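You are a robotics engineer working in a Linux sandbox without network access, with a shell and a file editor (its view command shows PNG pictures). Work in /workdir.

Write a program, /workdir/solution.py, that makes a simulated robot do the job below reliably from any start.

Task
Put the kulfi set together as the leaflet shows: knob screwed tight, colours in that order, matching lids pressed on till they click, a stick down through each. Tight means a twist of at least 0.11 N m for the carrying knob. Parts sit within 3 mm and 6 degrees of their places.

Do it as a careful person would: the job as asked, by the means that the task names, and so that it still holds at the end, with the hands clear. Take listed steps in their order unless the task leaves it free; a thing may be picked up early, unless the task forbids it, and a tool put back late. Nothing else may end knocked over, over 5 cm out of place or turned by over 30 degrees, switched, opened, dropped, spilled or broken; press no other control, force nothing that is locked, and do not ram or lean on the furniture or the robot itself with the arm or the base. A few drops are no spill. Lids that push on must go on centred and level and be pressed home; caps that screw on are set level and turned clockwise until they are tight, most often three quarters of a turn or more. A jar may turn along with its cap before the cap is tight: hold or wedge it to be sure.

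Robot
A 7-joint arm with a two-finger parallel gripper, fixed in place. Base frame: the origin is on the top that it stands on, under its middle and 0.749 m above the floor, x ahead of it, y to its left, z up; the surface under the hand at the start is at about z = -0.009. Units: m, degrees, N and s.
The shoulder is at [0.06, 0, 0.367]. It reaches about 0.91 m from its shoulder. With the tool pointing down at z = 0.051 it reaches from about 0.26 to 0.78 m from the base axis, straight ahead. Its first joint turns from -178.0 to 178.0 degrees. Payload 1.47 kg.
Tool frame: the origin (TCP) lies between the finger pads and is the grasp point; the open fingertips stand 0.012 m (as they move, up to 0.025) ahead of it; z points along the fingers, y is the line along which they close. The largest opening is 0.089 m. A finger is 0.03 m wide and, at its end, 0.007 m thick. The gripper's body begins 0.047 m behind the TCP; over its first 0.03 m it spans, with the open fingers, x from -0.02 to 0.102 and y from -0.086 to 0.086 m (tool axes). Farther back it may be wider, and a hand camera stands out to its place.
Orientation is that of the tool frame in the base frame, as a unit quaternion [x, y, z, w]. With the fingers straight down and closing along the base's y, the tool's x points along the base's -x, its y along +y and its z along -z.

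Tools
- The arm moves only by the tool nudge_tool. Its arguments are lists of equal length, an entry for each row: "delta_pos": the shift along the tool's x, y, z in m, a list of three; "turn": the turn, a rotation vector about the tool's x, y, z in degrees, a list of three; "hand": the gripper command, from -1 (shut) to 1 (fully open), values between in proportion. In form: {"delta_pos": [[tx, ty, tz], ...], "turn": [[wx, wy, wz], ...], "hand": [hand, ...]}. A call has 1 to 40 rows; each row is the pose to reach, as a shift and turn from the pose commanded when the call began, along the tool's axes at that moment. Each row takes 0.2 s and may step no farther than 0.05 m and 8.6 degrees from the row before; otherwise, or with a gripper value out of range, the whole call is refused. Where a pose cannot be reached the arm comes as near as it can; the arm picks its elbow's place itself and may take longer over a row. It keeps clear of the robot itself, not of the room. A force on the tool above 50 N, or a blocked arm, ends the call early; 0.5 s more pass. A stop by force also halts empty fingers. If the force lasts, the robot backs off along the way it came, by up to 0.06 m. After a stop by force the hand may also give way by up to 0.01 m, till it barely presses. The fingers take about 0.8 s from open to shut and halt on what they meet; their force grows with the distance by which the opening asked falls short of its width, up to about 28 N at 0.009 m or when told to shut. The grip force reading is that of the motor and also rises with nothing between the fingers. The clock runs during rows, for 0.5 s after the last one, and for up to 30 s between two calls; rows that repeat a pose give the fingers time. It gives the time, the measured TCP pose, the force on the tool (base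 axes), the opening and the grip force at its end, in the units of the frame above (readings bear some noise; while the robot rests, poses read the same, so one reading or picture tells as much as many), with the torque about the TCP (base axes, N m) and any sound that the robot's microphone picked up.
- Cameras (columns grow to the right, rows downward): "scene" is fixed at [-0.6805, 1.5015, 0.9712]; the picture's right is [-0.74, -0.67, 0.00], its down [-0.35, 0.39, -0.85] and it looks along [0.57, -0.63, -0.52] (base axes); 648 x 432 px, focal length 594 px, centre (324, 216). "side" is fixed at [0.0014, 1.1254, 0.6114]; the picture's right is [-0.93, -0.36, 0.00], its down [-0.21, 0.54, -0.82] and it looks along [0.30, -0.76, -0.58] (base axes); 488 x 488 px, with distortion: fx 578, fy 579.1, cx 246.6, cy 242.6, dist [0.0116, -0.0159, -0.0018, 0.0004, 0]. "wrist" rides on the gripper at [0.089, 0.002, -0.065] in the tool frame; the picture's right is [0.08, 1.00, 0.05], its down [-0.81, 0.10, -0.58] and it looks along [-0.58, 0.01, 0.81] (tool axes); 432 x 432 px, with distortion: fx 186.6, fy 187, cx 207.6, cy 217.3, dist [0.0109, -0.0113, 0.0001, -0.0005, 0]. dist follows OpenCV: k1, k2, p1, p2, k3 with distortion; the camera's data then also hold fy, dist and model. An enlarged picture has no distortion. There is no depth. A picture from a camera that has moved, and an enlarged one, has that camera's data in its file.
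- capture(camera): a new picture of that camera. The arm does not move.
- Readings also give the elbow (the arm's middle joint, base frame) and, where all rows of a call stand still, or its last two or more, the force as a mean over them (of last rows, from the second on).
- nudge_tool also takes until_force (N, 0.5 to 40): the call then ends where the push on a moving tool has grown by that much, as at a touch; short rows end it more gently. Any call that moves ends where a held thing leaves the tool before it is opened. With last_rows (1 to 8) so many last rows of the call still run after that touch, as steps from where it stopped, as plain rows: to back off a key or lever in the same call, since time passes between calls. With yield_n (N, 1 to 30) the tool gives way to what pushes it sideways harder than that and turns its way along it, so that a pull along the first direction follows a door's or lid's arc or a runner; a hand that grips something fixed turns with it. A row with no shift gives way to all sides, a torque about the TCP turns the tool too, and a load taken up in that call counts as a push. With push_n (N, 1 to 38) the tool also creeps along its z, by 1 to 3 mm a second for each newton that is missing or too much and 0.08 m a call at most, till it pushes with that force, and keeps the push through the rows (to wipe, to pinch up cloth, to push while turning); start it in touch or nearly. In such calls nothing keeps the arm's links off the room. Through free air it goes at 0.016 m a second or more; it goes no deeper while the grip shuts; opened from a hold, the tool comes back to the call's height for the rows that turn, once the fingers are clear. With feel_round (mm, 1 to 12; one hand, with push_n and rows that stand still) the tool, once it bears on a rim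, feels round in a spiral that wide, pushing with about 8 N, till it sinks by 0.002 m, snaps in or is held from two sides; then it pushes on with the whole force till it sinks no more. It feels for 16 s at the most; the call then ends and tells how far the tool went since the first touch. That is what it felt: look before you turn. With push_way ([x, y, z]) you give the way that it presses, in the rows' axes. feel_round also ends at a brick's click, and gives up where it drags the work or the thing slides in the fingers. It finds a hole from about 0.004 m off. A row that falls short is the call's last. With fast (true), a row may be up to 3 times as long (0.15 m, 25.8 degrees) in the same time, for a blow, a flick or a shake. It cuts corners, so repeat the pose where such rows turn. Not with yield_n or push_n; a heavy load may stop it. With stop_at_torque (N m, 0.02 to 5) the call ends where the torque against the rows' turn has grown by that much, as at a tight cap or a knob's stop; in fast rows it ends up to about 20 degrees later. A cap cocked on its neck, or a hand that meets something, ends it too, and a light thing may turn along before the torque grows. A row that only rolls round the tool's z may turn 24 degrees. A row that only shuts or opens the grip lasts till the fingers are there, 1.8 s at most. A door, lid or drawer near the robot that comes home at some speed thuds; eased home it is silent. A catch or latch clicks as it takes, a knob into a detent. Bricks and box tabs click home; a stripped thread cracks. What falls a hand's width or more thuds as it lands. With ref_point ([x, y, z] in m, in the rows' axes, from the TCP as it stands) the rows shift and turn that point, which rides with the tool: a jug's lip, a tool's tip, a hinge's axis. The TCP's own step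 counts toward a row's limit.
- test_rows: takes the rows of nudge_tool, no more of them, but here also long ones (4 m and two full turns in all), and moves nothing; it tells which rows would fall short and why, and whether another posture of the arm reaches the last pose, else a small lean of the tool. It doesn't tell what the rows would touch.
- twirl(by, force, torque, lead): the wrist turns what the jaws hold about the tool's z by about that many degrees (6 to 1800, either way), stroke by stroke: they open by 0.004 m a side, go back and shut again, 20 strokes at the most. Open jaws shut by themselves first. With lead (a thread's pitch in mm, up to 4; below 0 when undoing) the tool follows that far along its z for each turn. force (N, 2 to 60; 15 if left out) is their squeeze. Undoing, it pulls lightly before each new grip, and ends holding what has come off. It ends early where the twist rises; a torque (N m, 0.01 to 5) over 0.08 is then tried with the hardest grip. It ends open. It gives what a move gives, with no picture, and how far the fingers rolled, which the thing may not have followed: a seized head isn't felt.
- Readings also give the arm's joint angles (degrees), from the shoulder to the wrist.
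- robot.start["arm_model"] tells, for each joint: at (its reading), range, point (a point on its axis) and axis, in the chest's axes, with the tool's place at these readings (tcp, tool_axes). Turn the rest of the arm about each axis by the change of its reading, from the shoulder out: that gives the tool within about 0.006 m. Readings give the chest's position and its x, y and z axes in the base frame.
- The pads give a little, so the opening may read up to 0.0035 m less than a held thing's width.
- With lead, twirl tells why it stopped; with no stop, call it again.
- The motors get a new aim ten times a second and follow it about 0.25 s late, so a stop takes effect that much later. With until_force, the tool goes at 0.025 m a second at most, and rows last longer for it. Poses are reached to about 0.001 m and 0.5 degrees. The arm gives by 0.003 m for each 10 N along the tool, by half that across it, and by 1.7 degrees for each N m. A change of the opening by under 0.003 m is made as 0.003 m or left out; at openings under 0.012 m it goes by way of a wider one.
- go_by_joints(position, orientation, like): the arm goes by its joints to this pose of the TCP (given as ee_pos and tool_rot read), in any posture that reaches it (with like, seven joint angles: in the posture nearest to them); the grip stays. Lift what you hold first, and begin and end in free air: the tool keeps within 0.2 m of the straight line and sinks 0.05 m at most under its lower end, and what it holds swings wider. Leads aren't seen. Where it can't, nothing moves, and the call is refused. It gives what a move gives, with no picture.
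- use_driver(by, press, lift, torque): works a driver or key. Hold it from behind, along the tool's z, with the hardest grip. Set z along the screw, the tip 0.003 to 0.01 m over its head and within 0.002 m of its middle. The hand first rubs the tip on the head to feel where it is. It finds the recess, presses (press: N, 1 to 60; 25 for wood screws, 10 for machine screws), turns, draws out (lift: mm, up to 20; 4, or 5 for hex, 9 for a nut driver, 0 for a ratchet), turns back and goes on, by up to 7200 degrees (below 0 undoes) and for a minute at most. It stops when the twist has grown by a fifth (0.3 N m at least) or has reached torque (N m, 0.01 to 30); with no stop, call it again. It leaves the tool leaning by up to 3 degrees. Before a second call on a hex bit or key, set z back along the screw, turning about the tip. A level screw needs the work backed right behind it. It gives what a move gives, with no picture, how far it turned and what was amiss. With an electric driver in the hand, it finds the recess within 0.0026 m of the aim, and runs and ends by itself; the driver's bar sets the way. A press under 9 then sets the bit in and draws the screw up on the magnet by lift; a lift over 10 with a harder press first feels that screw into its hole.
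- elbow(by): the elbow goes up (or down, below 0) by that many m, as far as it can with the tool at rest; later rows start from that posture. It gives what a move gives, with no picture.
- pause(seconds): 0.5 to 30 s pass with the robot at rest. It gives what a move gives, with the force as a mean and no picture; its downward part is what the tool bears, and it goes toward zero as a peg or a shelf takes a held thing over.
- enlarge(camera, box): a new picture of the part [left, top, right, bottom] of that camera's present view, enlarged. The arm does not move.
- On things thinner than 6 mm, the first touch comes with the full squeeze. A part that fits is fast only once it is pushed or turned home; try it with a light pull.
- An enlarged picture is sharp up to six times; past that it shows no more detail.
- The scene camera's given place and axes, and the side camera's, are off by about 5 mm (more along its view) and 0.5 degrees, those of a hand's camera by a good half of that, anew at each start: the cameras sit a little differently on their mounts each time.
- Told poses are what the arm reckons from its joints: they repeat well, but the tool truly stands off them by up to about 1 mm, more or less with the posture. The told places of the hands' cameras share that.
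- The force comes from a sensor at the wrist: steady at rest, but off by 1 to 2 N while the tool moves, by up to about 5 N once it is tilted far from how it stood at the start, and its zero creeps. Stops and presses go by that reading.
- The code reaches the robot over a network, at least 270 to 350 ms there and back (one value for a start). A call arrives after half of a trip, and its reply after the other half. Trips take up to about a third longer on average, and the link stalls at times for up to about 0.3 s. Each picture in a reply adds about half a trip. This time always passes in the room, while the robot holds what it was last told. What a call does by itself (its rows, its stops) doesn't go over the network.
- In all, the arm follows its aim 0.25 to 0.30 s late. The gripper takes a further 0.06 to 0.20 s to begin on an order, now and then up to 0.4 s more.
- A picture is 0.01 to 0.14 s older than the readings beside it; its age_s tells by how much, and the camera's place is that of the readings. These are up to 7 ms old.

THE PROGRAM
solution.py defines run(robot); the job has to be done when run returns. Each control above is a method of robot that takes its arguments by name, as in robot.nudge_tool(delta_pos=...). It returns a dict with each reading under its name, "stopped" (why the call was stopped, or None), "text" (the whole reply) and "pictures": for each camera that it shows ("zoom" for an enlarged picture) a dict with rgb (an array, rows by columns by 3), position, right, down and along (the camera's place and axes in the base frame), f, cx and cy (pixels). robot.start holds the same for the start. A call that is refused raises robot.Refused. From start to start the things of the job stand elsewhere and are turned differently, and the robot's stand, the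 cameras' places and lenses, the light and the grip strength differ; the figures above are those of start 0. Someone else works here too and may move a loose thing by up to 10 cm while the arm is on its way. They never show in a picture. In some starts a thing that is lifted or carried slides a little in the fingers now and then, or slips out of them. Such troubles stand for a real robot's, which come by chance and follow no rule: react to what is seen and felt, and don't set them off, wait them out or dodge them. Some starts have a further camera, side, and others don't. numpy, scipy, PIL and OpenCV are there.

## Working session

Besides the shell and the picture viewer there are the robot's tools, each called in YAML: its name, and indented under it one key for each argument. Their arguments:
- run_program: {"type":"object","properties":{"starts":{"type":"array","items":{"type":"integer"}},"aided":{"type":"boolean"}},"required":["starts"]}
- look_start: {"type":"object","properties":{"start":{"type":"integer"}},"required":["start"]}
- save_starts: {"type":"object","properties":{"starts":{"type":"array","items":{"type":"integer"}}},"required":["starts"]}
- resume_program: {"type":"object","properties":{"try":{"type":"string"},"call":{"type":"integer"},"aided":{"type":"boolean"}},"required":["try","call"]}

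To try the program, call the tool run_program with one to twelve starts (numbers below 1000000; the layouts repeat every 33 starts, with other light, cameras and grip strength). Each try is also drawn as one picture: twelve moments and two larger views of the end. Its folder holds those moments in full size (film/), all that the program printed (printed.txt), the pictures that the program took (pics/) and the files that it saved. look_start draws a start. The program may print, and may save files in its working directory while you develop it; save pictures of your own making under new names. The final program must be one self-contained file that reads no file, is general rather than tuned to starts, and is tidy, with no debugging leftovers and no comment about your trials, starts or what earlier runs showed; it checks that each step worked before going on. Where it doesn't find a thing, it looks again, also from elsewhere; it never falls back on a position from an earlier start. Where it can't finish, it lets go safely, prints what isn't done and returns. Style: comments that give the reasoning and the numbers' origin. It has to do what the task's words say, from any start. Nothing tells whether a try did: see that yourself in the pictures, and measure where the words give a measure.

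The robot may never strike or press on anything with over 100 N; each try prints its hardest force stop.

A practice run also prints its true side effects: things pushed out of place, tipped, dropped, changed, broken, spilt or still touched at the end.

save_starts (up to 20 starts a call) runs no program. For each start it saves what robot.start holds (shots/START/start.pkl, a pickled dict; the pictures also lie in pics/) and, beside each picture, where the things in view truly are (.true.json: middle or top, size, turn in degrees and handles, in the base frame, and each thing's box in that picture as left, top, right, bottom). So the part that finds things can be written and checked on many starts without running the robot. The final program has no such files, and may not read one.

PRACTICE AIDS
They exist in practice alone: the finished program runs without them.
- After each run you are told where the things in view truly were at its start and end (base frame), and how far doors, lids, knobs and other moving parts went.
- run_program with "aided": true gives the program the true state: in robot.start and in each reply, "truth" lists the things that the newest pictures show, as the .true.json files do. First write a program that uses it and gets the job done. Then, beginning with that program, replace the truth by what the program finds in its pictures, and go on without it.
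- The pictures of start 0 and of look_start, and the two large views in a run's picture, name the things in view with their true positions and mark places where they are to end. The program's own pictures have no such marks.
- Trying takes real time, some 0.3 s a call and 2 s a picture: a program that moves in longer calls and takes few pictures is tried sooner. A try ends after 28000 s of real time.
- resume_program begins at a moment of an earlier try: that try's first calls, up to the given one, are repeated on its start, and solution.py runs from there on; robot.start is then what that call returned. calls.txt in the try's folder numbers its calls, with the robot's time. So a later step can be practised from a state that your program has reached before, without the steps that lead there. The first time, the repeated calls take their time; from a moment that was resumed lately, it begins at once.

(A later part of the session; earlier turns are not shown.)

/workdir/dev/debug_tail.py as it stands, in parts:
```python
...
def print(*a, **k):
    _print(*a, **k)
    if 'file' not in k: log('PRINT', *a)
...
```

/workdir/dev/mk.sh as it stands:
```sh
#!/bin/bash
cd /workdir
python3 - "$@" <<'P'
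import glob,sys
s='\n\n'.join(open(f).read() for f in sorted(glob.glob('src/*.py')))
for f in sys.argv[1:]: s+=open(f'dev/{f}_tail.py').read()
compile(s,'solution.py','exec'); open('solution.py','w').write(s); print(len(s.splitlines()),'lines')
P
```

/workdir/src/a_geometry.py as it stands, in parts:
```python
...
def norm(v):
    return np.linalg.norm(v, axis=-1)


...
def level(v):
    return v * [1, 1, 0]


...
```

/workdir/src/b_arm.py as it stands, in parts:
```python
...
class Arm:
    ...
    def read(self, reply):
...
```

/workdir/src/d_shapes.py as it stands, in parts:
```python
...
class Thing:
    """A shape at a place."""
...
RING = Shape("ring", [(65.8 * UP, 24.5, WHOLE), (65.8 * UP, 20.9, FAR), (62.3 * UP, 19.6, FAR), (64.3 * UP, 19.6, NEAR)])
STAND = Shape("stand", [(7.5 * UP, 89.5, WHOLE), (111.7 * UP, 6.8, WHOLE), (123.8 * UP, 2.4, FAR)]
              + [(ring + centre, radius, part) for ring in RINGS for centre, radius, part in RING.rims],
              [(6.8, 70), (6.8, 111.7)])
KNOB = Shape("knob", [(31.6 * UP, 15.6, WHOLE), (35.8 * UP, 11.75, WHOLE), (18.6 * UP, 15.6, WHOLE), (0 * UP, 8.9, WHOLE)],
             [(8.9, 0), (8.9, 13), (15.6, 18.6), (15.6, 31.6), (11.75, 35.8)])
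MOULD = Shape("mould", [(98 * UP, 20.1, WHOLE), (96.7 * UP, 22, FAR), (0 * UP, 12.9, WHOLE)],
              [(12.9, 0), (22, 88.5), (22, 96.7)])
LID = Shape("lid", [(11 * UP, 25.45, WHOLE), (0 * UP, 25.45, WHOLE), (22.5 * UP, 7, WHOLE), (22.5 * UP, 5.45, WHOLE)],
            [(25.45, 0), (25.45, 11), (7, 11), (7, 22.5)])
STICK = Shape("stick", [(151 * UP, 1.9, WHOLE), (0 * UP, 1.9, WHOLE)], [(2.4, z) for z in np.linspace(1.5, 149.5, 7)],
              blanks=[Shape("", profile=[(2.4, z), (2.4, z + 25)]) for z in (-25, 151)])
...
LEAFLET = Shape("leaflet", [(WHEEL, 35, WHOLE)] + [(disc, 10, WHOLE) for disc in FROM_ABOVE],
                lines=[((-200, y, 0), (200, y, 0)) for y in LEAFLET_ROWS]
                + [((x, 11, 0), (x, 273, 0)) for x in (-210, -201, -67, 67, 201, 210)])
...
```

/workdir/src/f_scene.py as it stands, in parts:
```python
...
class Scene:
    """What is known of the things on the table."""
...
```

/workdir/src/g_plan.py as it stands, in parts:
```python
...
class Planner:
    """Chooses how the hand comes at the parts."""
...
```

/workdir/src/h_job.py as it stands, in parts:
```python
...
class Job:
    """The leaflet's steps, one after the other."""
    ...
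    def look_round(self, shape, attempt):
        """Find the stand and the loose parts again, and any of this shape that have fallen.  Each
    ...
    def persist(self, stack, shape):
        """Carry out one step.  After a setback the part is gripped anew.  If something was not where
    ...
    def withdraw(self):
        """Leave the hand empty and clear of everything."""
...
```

run_program:
  starts: [3035,3026,3024]

```text
start 3035: the program ran to its end; ended at 1459 s after 730 calls; force stops 0; side effects: none; picture: runs/058_start3035/film.png
truly, at the start (base frame, m): kulfi stand middle [0.303, 0.234, 0.051], turned -99.0 degrees; green kulfi mould middle [-0.023, 0.6, 0.039], turned -134.0 degrees; bamboo stick middle [0.32, 0.433, 0.071], turned -124.0 degrees; yellow kulfi mould middle [0.247, 0.368, 0.043], turned 19.0 degrees; bamboo stick middle [0.289, 0.438, 0.071], turned -97.0 degrees; pink kulfi mould middle [0.196, 0.546, 0.043], turned -27.0 degrees; bamboo stick middle [0.328, 0.475, 0.071], turned -132.0 degrees; green kulfi mould middle [0.144, 0.359, 0.043], turned -48.0 degrees; bamboo stick middle [0.298, 0.48, 0.071], turned -74.0 degrees; yellow kulfi mould middle [0.201, 0.456, 0.043], turned 44.0 degrees; bamboo stick middle [0.331, 0.516, 0.071], turned -97.0 degrees; pink kulfi mould middle [0.013, 0.467, 0.039], turned 167.0 degrees; bamboo stick middle [0.299, 0.52, 0.071], turned -117.0 degrees; carrying knob middle [0.403, -0.122, 0.014], turned 41.0 degrees; green mould lid middle [0.322, -0.139, 0.008], turned -1.0 degrees; yellow mould lid middle [0.197, -0.111, 0.008], turned 139.0 degrees
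truly, at the end (base frame, m): kulfi stand middle [0.303, 0.235, 0.051], turned -99.0 degrees; green kulfi mould middle [0.313, 0.294, 0.046], turned 163.0 degrees; bamboo stick middle [0.293, 0.175, 0.074], turned -114.0 degrees; yellow kulfi mould middle [0.257, 0.273, 0.046], turned -62.0 degrees; bamboo stick middle [0.247, 0.213, 0.074], turned -26.0 degrees; pink kulfi mould middle [0.359, 0.256, 0.046], turned -56.0 degrees; bamboo stick middle [0.351, 0.197, 0.074], turned -162.0 degrees; green kulfi mould middle [0.294, 0.175, 0.046], turned -89.0 degrees; bamboo stick middle [0.257, 0.273, 0.074], turned -87.0 degrees; yellow kulfi mould middle [0.351, 0.196, 0.046], turned -16.0 degrees; bamboo stick middle [0.359, 0.256, 0.074], turned -116.0 degrees; pink kulfi mould middle [0.247, 0.213, 0.046], turned 129.0 degrees; bamboo stick middle [0.312, 0.294, 0.074], turned -130.0 degrees; carrying knob middle [0.303, 0.235, 0.115], turned 65.0 degrees; green mould lid middle [0.294, 0.175, 0.096], turned 37.0 degrees; yellow mould lid middle [0.351, 0.196, 0.096], turned -162.0 degrees
422 the yellow lid is not where it should be
Setback with a lid: the yellow lid is not where it should be.

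start 3026: the program ran to its end; ended at 1437 s after 697 calls; force stops 0; side effects: none; picture: runs/058_start3026/film.png
truly, at the start (base frame, m): kulfi stand middle [0.299, 0.076, 0.057], turned -97.0 degrees; green kulfi mould middle [0.207, 0.32, 0.047], turned 70.0 degrees; bamboo stick middle [0.391, 0.274, 0.079], turned -49.0 degrees; yellow kulfi mould middle [0.309, 0.226, 0.047], turned -102.0 degrees; bamboo stick middle [0.358, 0.277, 0.079], turned -99.0 degrees; pink kulfi mould middle [0.19, 0.254, 0.047], turned 30.0 degrees; bamboo stick middle [0.397, 0.32, 0.079], turned -125.0 degrees; green kulfi mould middle [0.307, 0.312, 0.047], turned -114.0 degrees; bamboo stick middle [0.365, 0.323, 0.079], turned -99.0 degrees; yellow kulfi mould middle [0.285, 0.386, 0.047], turned -99.0 degrees; bamboo stick middle [0.404, 0.364, 0.079], turned -76.0 degrees; pink kulfi mould middle [0.039, 0.329, 0.043], turned -58.0 degrees; bamboo stick middle [0.368, 0.374, 0.079], turned -138.0 degrees; carrying knob middle [0.208, -0.161, 0.015], turned -69.0 degrees; green mould lid middle [0.36, -0.134, 0.009], turned -75.0 degrees; yellow mould lid middle [0.345, -0.309, 0.009], turned -164.0 degrees
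truly, at the end (base frame, m): kulfi stand middle [0.299, 0.077, 0.057], turned -98.0 degrees; green kulfi mould middle [0.291, 0.011, 0.051], turned -61.0 degrees; bamboo stick middle [0.246, 0.117, 0.082], turned -46.0 degrees; yellow kulfi mould middle [0.246, 0.117, 0.051], turned 154.0 degrees; bamboo stick middle [0.239, 0.052, 0.082], turned 99.0 degrees; pink kulfi mould middle [0.238, 0.052, 0.051], turned -10.0 degrees; bamboo stick middle [0.309, 0.143, 0.082], turned -78.0 degrees; green kulfi mould middle [0.308, 0.143, 0.051], turned -164.0 degrees; bamboo stick middle [0.291, 0.011, 0.082], turned 104.0 degrees; yellow kulfi mould middle [0.351, 0.036, 0.051], turned -100.0 degrees; bamboo stick middle [0.36, 0.102, 0.082], turned -147.0 degrees; pink kulfi mould middle [0.36, 0.102, 0.051], turned 148.0 degrees; bamboo stick middle [0.351, 0.036, 0.082], turned -109.0 degrees; carrying knob middle [0.299, 0.077, 0.127], turned 44.0 degrees; green mould lid middle [0.291, 0.011, 0.106], turned -34.0 degrees; yellow mould lid middle [0.246, 0.117, 0.106], turned -92.0 degrees

start 3024: the program ran to its end; ended at 1579 s after 817 calls; force stops 0; side effects: none; picture: runs/058_start3024/film.png
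truly, at the start (base frame, m): kulfi stand middle [0.389, -0.135, 0.057], turned -164.0 degrees; pink kulfi mould middle [0.597, 0.077, 0.047], turned 178.0 degrees; bamboo stick middle [0.682, -0.049, 0.078], turned 27.0 degrees; yellow kulfi mould middle [0.598, 0.006, 0.047], turned 81.0 degrees; bamboo stick middle [0.703, -0.083, 0.078], turned 74.0 degrees; green kulfi mould middle [0.476, 0.047, 0.047], turned 30.0 degrees; bamboo stick middle [0.639, -0.07, 0.078], turned 41.0 degrees; pink kulfi mould middle [0.512, 0.2, 0.043], turned 117.0 degrees; bamboo stick middle [0.66, -0.104, 0.078], turned 70.0 degrees; yellow kulfi mould middle [0.656, 0.042, 0.047], turned 160.0 degrees; bamboo stick middle [0.597, -0.092, 0.078], turned 33.0 degrees; green kulfi mould middle [0.538, -0.03, 0.047], turned -104.0 degrees; bamboo stick middle [0.614, -0.124, 0.078], turned 27.0 degrees; carrying knob middle [0.265, -0.269, 0.014], turned -89.0 degrees; pink mould lid middle [0.266, -0.345, 0.007], turned 45.0 degrees; yellow mould lid middle [0.146, -0.275, 0.007], turned -3.0 degrees
truly, at the end (base frame, m): kulfi stand middle [0.39, -0.135, 0.057], turned -164.0 degrees; pink kulfi mould middle [0.454, -0.116, 0.051], turned 86.0 degrees; bamboo stick middle [0.455, -0.116, 0.083], turned 7.0 degrees; yellow kulfi mould middle [0.406, -0.069, 0.051], turned 119.0 degrees; bamboo stick middle [0.437, -0.181, 0.083], turned 63.0 degrees; green kulfi mould middle [0.342, -0.088, 0.051], turned 179.0 degrees; bamboo stick middle [0.406, -0.07, 0.083], turned 41.0 degrees; pink kulfi mould middle [0.324, -0.153, 0.051], turned -3.0 degrees; bamboo stick middle [0.372, -0.2, 0.083], turned 35.0 degrees; yellow kulfi mould middle [0.373, -0.2, 0.051], turned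 131.0 degrees; bamboo stick middle [0.342, -0.089, 0.083], turned 35.0 degrees; green kulfi mould middle [0.438, -0.181, 0.051], turned -44.0 degrees; bamboo stick middle [0.325, -0.154, 0.083], turned 21.0 degrees; carrying knob middle [0.39, -0.135, 0.128], turned -47.0 degrees; pink mould lid middle [0.454, -0.116, 0.107], turned 63.0 degrees; yellow mould lid middle [0.373, -0.2, 0.107], turned -121.0 degrees
71 the black knob is not where it should be
Setback with a knob: the black knob is not where it should be.
732 no stick is in sight
Setback with a stick: no stick is in sight.
```

```bash
cd /workdir && grep -n "stick" runs/058_start3024/log.txt | grep -v "measure\|held" | cut -c1-150 | tail -42
python - <<'E'
import pickle,base64
b=base64.b64encode(open('/workdir/runs/058_start3035/state.pkl','rb').read()).decode()
open('/workdir/dev/resume_tail.py','w').write('''

# ======== go on from a state in which only the last stick is missing
import base64 as _b64
_ST = _pickle.loads(_b64.b64decode("%s"))
_SH = {s.name: s for s in (RING, STAND, KNOB, MOULD, LID, STICK, LEAFLET)}
def _un(d): return Thing(**dict(d, shape=_SH[d['shape']]))
def _run(robot):
    job = Job(robot); sc = job.scene = Scene.__new__(Scene)
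    sc.scale, sc.table, sc.leaflet, sc.white, sc.step_colours = _ST['scale'], _ST['table'], _un(_ST['leaflet']), _ST['white'], _ST['step_colours']
    sc.stacks = [[_un(t) for t in k] for k in _ST['stacks']]; sc.vacated = _ST['vacated']; sc.block = None; sc.loose = []
    job.camera.mount_error = _ST['mount']; job.planner = Planner(sc, job.arm)
    stack = min(sc.stacks[1:], key=lambda k: norm(level(k[0].foot) - [0.36, 0.255, 0])); stack.pop()
    try:
        job.look_round(STICK, 1)
        job.persist(stack, STICK)
    except Setback as e: print('Stopped', e)
    job.withdraw()
''' % b)
E
tail -1 runs/057_start3035/calls.txt; dev/mk.sh debug resume
```

```text
2:      stick [683.6 -50.9   0.9] tilt 2.2 m 0.72
3:      stick [641.4 -72.9   0.8] tilt 2.4 m 0.63
4:      stick [ 615.6 -126.5    0.8] tilt 2.2 m 0.60
5:      stick [599.6 -94.5   0.7] tilt 2.2 m 0.56
6:      stick [ 657.1 -104.8    0.7] tilt 2.4 m 0.41
7:      stick [699.3 -82.7   0.9] tilt 2.2 m 0.40
33:      stick [684.6 -50.8   0.4] tilt 2.4 m 0.59
34:      stick [ 616.2 -126.1    0.3] tilt 2.1 m 0.59
35:      stick [642.5 -72.9   0.4] tilt 2.6 m 0.56
36:      stick [599.8 -94.4   0.3] tilt 2.1 m 0.55
37:      stick [699.3 -82.9   0.5] tilt 2.3 m 0.45
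38:      stick [ 657.3 -104.4    0.4] tilt 2.3 m 0.41
271:[596 1175s] persist> ======== green stick r 0.295 real 1106
274:[602 1184s] recheck stick [598.9 -94.4  -1.5] tilt 1.8 m 0.80
283:[623 1226s] persist> ======== pink stick r 0.306 real 1153
286:[629 1235s] recheck stick [ 615.5 -126.4   -1.6] tilt 1.9 m 0.73
295:[650 1278s] persist> ======== yellow stick r 0.353 real 1199
298:[656 1287s] recheck stick [641.5 -72.8  -1.2] tilt 2.1 m 0.78
307:[677 1329s] persist> ======== yellow stick r 0.372 real 1244
310:[683 1338s] recheck stick [ 655.1 -104.7   -1.5] tilt 3.4 m 0.54
319:[704 1380s] persist> ======== pink stick r 0.412 real 1288
322:[710 1389s] recheck stick [683.5 -51.3  -1.1] tilt 1.9 m 0.78
331:[731 1431s] persist> ======== green stick r 0.420 real 1334
332:[732 1433s] SETBACK Unseen no stick is in sight
333:[732 1433s] PRINT Setback with a stick: no stick is in sight.
337:      stick [699.3 -83.2   0.4] tilt 2.2 m 0.46
339:      * stick [699.3 -83.2   0.4] tilt 2.2 m 0.46
342:[795 1534s] recheck stick [698.  -82.8  -0.9] tilt 3.0 m 0.54
1406 2858.7 s nudge_tool
1923 lines
```

resume_program:
  try: "057_start3035"
  call: 1406

```text
start 3035: the program ran to its end; ended at 3290 s after 191 calls; force stops 0; side effects: none; picture: runs/059_start3035/film.png
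truly, at the start (base frame, m): kulfi stand middle [0.303, 0.234, 0.051], turned -99.0 degrees; green kulfi mould middle [-0.023, 0.6, 0.039], turned -134.0 degrees; bamboo stick middle [0.32, 0.433, 0.071], turned -124.0 degrees; yellow kulfi mould middle [0.247, 0.368, 0.043], turned 19.0 degrees; bamboo stick middle [0.289, 0.438, 0.071], turned -97.0 degrees; pink kulfi mould middle [0.196, 0.546, 0.043], turned -27.0 degrees; bamboo stick middle [0.328, 0.475, 0.071], turned -132.0 degrees; green kulfi mould middle [0.144, 0.359, 0.043], turned -48.0 degrees; bamboo stick middle [0.298, 0.48, 0.071], turned -74.0 degrees; yellow kulfi mould middle [0.201, 0.456, 0.043], turned 44.0 degrees; bamboo stick middle [0.331, 0.516, 0.071], turned -97.0 degrees; pink kulfi mould middle [0.013, 0.467, 0.039], turned 167.0 degrees; bamboo stick middle [0.299, 0.52, 0.071], turned -117.0 degrees; carrying knob middle [0.403, -0.122, 0.014], turned 41.0 degrees; green mould lid middle [0.322, -0.139, 0.008], turned -1.0 degrees; yellow mould lid middle [0.197, -0.111, 0.008], turned 139.0 degrees
truly, at the end (base frame, m): kulfi stand middle [0.304, 0.234, 0.051], turned -99.0 degrees; green kulfi mould middle [0.314, 0.293, 0.046], turned 169.0 degrees; bamboo stick middle [0.36, 0.255, 0.074], turned 7.0 degrees; yellow kulfi mould middle [0.257, 0.273, 0.046], turned -61.0 degrees; bamboo stick middle [0.247, 0.212, 0.074], turned -24.0 degrees; pink kulfi mould middle [0.36, 0.256, 0.046], turned 135.0 degrees; bamboo stick middle [0.256, 0.273, 0.074], turned -141.0 degrees; green kulfi mould middle [0.294, 0.174, 0.046], turned -86.0 degrees; bamboo stick middle [0.293, 0.175, 0.074], turned -97.0 degrees; yellow kulfi mould middle [0.351, 0.196, 0.046], turned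 -16.0 degrees; bamboo stick middle [0.314, 0.293, 0.074], turned -106.0 degrees; pink kulfi mould middle [0.247, 0.212, 0.046], turned -54.0 degrees; bamboo stick middle [0.351, 0.196, 0.074], turned -162.0 degrees; carrying knob middle [0.304, 0.234, 0.115], turned 60.0 degrees; green mould lid middle [0.294, 0.174, 0.096], turned 82.0 degrees; yellow mould lid middle [0.351, 0.196, 0.096], turned -162.0 degrees
76 the fingers met something on the way to the stick
Setback with a stick: the fingers met something on the way to the stick.
78 the hand finds no way to the stick
94 the stick could only be laid down anew
Setback with a stick: the stick could only be laid down anew.
```

```bash
cd /workdir && cut -c1-190 runs/059_start3035/log.txt | grep -v "^\[.*#.*look_round" | head -50
```

```text
[1 0s] REFUSED go_by_joints it found no way there; nothing moved [ 67. -70.   0. 150. 156.   0.  57.]
[2 2830s] REFUSED go_by_joints it found no way there; nothing moved [ 67. -70.   0. 150. 156.   0.  57.]
[3 2832s] REFUSED go_by_joints it found no way there; nothing moved [ 67. -70.   0. 150. 156.   0.  57.]
[38 2875s] follow_stand black stand [302.6 234.2  -6.9] tilt 0.0 m 0.75 yaw -99.7
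[54 2906s] follow_stand black stand [303.3 233.8  -6.9] tilt 0.0 m 0.75 yaw -99.8
[54 2906s] take_stock #0
[69 2964s] look_round [2, 4, 4, 3, 4, 4, 4]
      * stick [310.9 419.8   0.2] tilt 90.1 m 0.66
[69 2964s] persist> ======== pink stick r 0.393 real 2043
[70 2979s] approach> grip [208.6 347.4  23.5] yaw -67 lean 85 q [  54.  -23.   13.  138.    3.   60. -150.]
[73 2986s] approach at [  54.   12.   11.  152.  -23.   13. -129.]
[74 2986s] recheck stick [311.3 419.6   0.2] tilt 90.1 m 0.72
[76 2996s] SETBACK Setback the fingers met something on the way to the stick
[76 2996s] PRINT Setback with a stick: the fingers met something on the way to the stick.
[78 3001s] SETBACK Setback the hand finds no way to the stick
[79 3032s] approach> grip [253.5 378.8  22.3] yaw 117 lean -90 q [  87.   -6.  -23.  130.   -3.   55. -150.]
[82 3038s] approach at [  80.   20.  -15.  138.   13.   23. -162.]
[83 3038s] recheck stick [195.2 338.5   0.1] tilt 89.9 m 0.73
[86 3051s] close opening 4.3 of 4.5 held [70.7 -0.1 22.1] F [-1.2 -1.2 -0.1] q [  68.   32.   -4.  136.    8.   12. -158.]
[86 3051s] approach> grip [-22.6 599.7  21.5] yaw 82 lean -90 q [  81.   30.   22.   86.  -12.   67. -120.]
[91 3064s] approach at [  80.   36.   22.   92.  -16.   56. -118.]
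[94 3076s] put_back [-22.9 600.2  18.2]
[94 3076s] SETBACK Unseen the stick could only be laid down anew
[94 3076s] PRINT Setback with a stick: the stick could only be laid down anew.
[128 3117s] follow_stand black stand [302.6 234.1  -6.9] tilt 0.0 m 0.75 yaw -99.7
[144 3147s] follow_stand black stand [303.2 234.   -6.9] tilt 0.0 m 0.75 yaw -99.8
[144 3147s] take_stock #2
[159 3205s] look_round [2, 4, 4, 3, 4, 4, 4]
      * stick [-69.5 547.8  -1.8] tilt 92.3 m 0.54
[160 3220s] approach> grip [-59.  558.5  16. ] yaw -102 lean 85 q [  65.   24.   46.   92.  -20.   71. -110.]
[163 3227s] approach at [ 72.  45.  34. 103. -40.  42. -97.]
[164 3227s] recheck stick [ 29.  648.2  -7.4] tilt 87.7 m 0.73
[167 3240s] close opening 4.3 of 4.5 held [-125.3   -0.4   29. ] F [-1.6 -1.1 -0.2] q [ 76.  54.  29.  99. -45.  37. -94.]
[167 3240s] approach> grip [362.6 273.  132.7] yaw -142 lean 85 q [ 83.  57. -40.  69. -21. 133. 130.]
[173 3255s] approach at [ 83.  60. -39.  70. -18. 130. 132.]
[180 3275s] lower True off [0. 0. 0.] foot-seat [ 1.2  0.2 -0.1] F [0.3 0.  0.6] q [ 77.  80. -34.  59.  -7. 123. 142.]
[181 3276s] approach> grip [359.4 255.  149.5] yaw -140 lean 0 q [ 39. -16.   2. 129.   0.  67. 140.]
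[186 3288s] approach at [ 37. -14.   4. 132.   1.  62. 140.]
[187 3288s]   #4 measure_inspect stick [359.8 254.8   5.6] tilt 0.3 m 0.82 d(tool) [-0.6 -0.5 -0.1] turn [-0.   0.3 -0. ]
[188 3290s] end real 2397.1141176223755
```

View /workdir/runs/059_start3035/film.png

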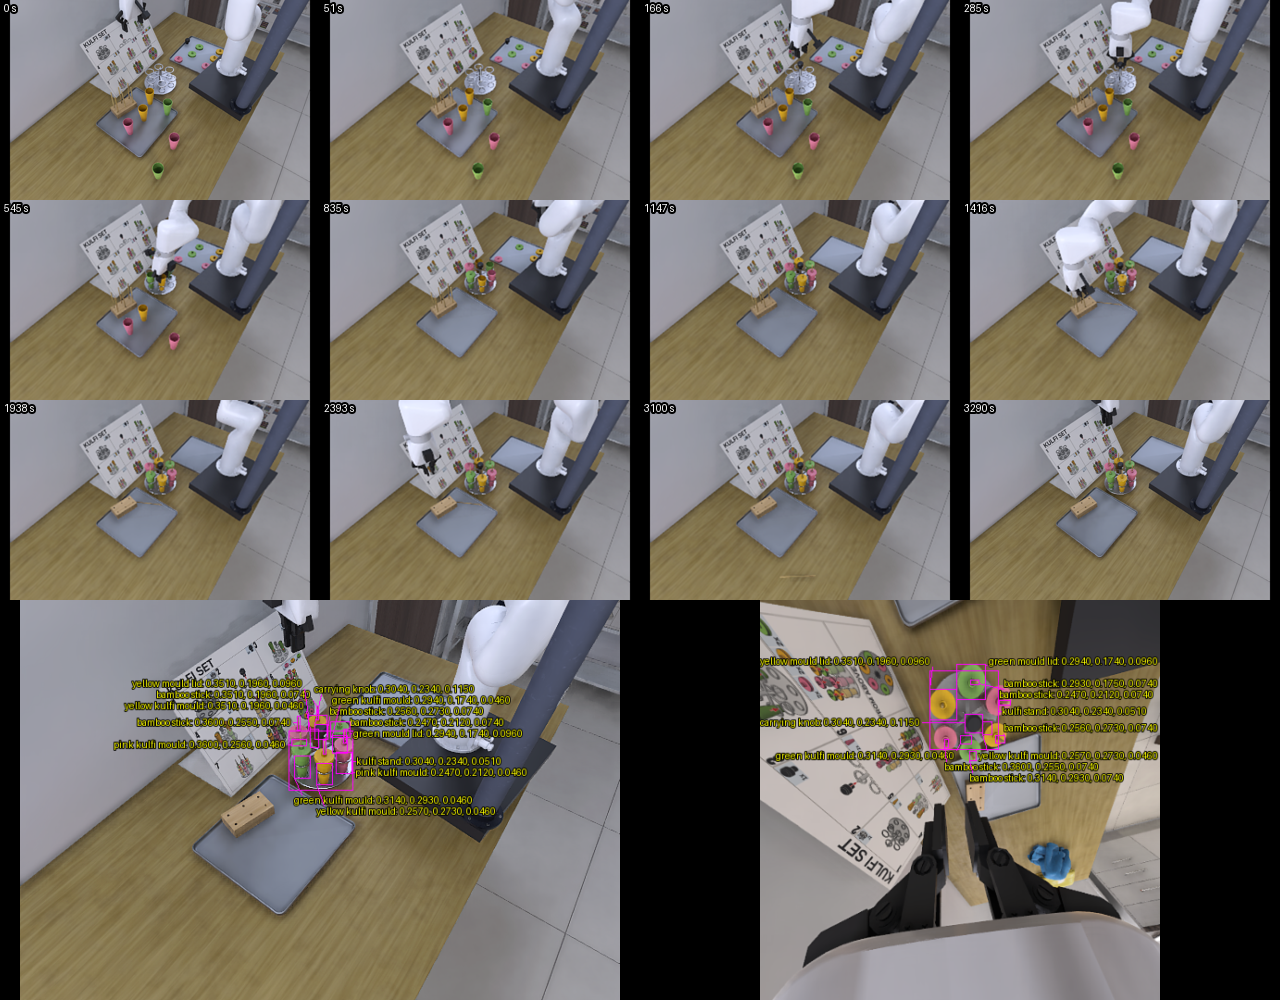

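```bash
cd /workdir && dev/mk.sh && rm -rf backup/src_060 && cp -r src backup/src_060 && md5sum solution.py && (python -m pyflakes solution.py 2>&1 | head -3); grep -nE "open\(|truth|imwrite|\.save\(|pickle|np\.load|debug" solution.py; diff backup/solution_057.py solution.py | grep '^>' | cut -c1-150
```

```text
1828 lines
491ccca6cfe182af6e579c8c91ae040b  solution.py
python3.13: No module named pyflakes
>     by_middle: bool = False     # it is to be gripped there, rather than where it is for fitting
>     def lying_stick(self):
>         return self.lying and self.shape is STICK
> 
>     @property
>         return self.middle if self.by_middle else self.point(HANDLING[self.shape].waist * UP)
>         """Points on the edges of whatever else stands on the table, and on the block's sides."""
>             points += [self.block.point(np.linspace(*ends, 20) - down * UP) for ends in BLOCK.lines for down in (0, 15, 30)]
>         tilt, limit = angle_between(back, UP), 105 if setting else 21 if part.lying_stick else 55
>     def has_failed(self, part):
>         """Whether a route to this grip on the part has failed, as it lies now."""
>         return any(norm(route.part.waist - part.waist) < 0.01 for route in self.failed)
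> 
>         if arm.feel(pos - part.lying_stick * 3 * MM * UP, force=5, step=0.001 if part.lying else 0.005):
>             if part.lying_stick:
>         def both_ways(part):      # a stick's ends are alike
>             turned = part.moved(0, part.rot @ about("x", 180) @ part.rot.T, part.middle)
>             return [part, turned] if part.lying_stick else [part]
> 
>             for part in parts:
>                 # The trays' rims are not mapped, so a stick's end that lies against one is found out by touch.
>                 poses = [pose for pose in both_ways(part) if not (part.lying_stick and self.planner.has_failed(pose))]
>                 if poses and part.shape is seat.shape:
>                     yield poses, [seat]
>             # A part that lies on its head or hemmed in has to be laid down anew.  For that, a stick
>             # need not be held by an end.
>             for part in [replace(part, by_middle=True) for part in parts if part.lying_stick] + parts:
>                     yield both_ways(part), self.scene.free_poses(part, tilt)
>         for poses, goals in options():
>             leans = LEANS if seat in goals and not poses[0].lying else FALLEN_LEANS
>                 return self.planner.route(poses, leans, goals=goals), goals
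>         self.scene.loose.append(replace(route.part, by_middle=False))
```

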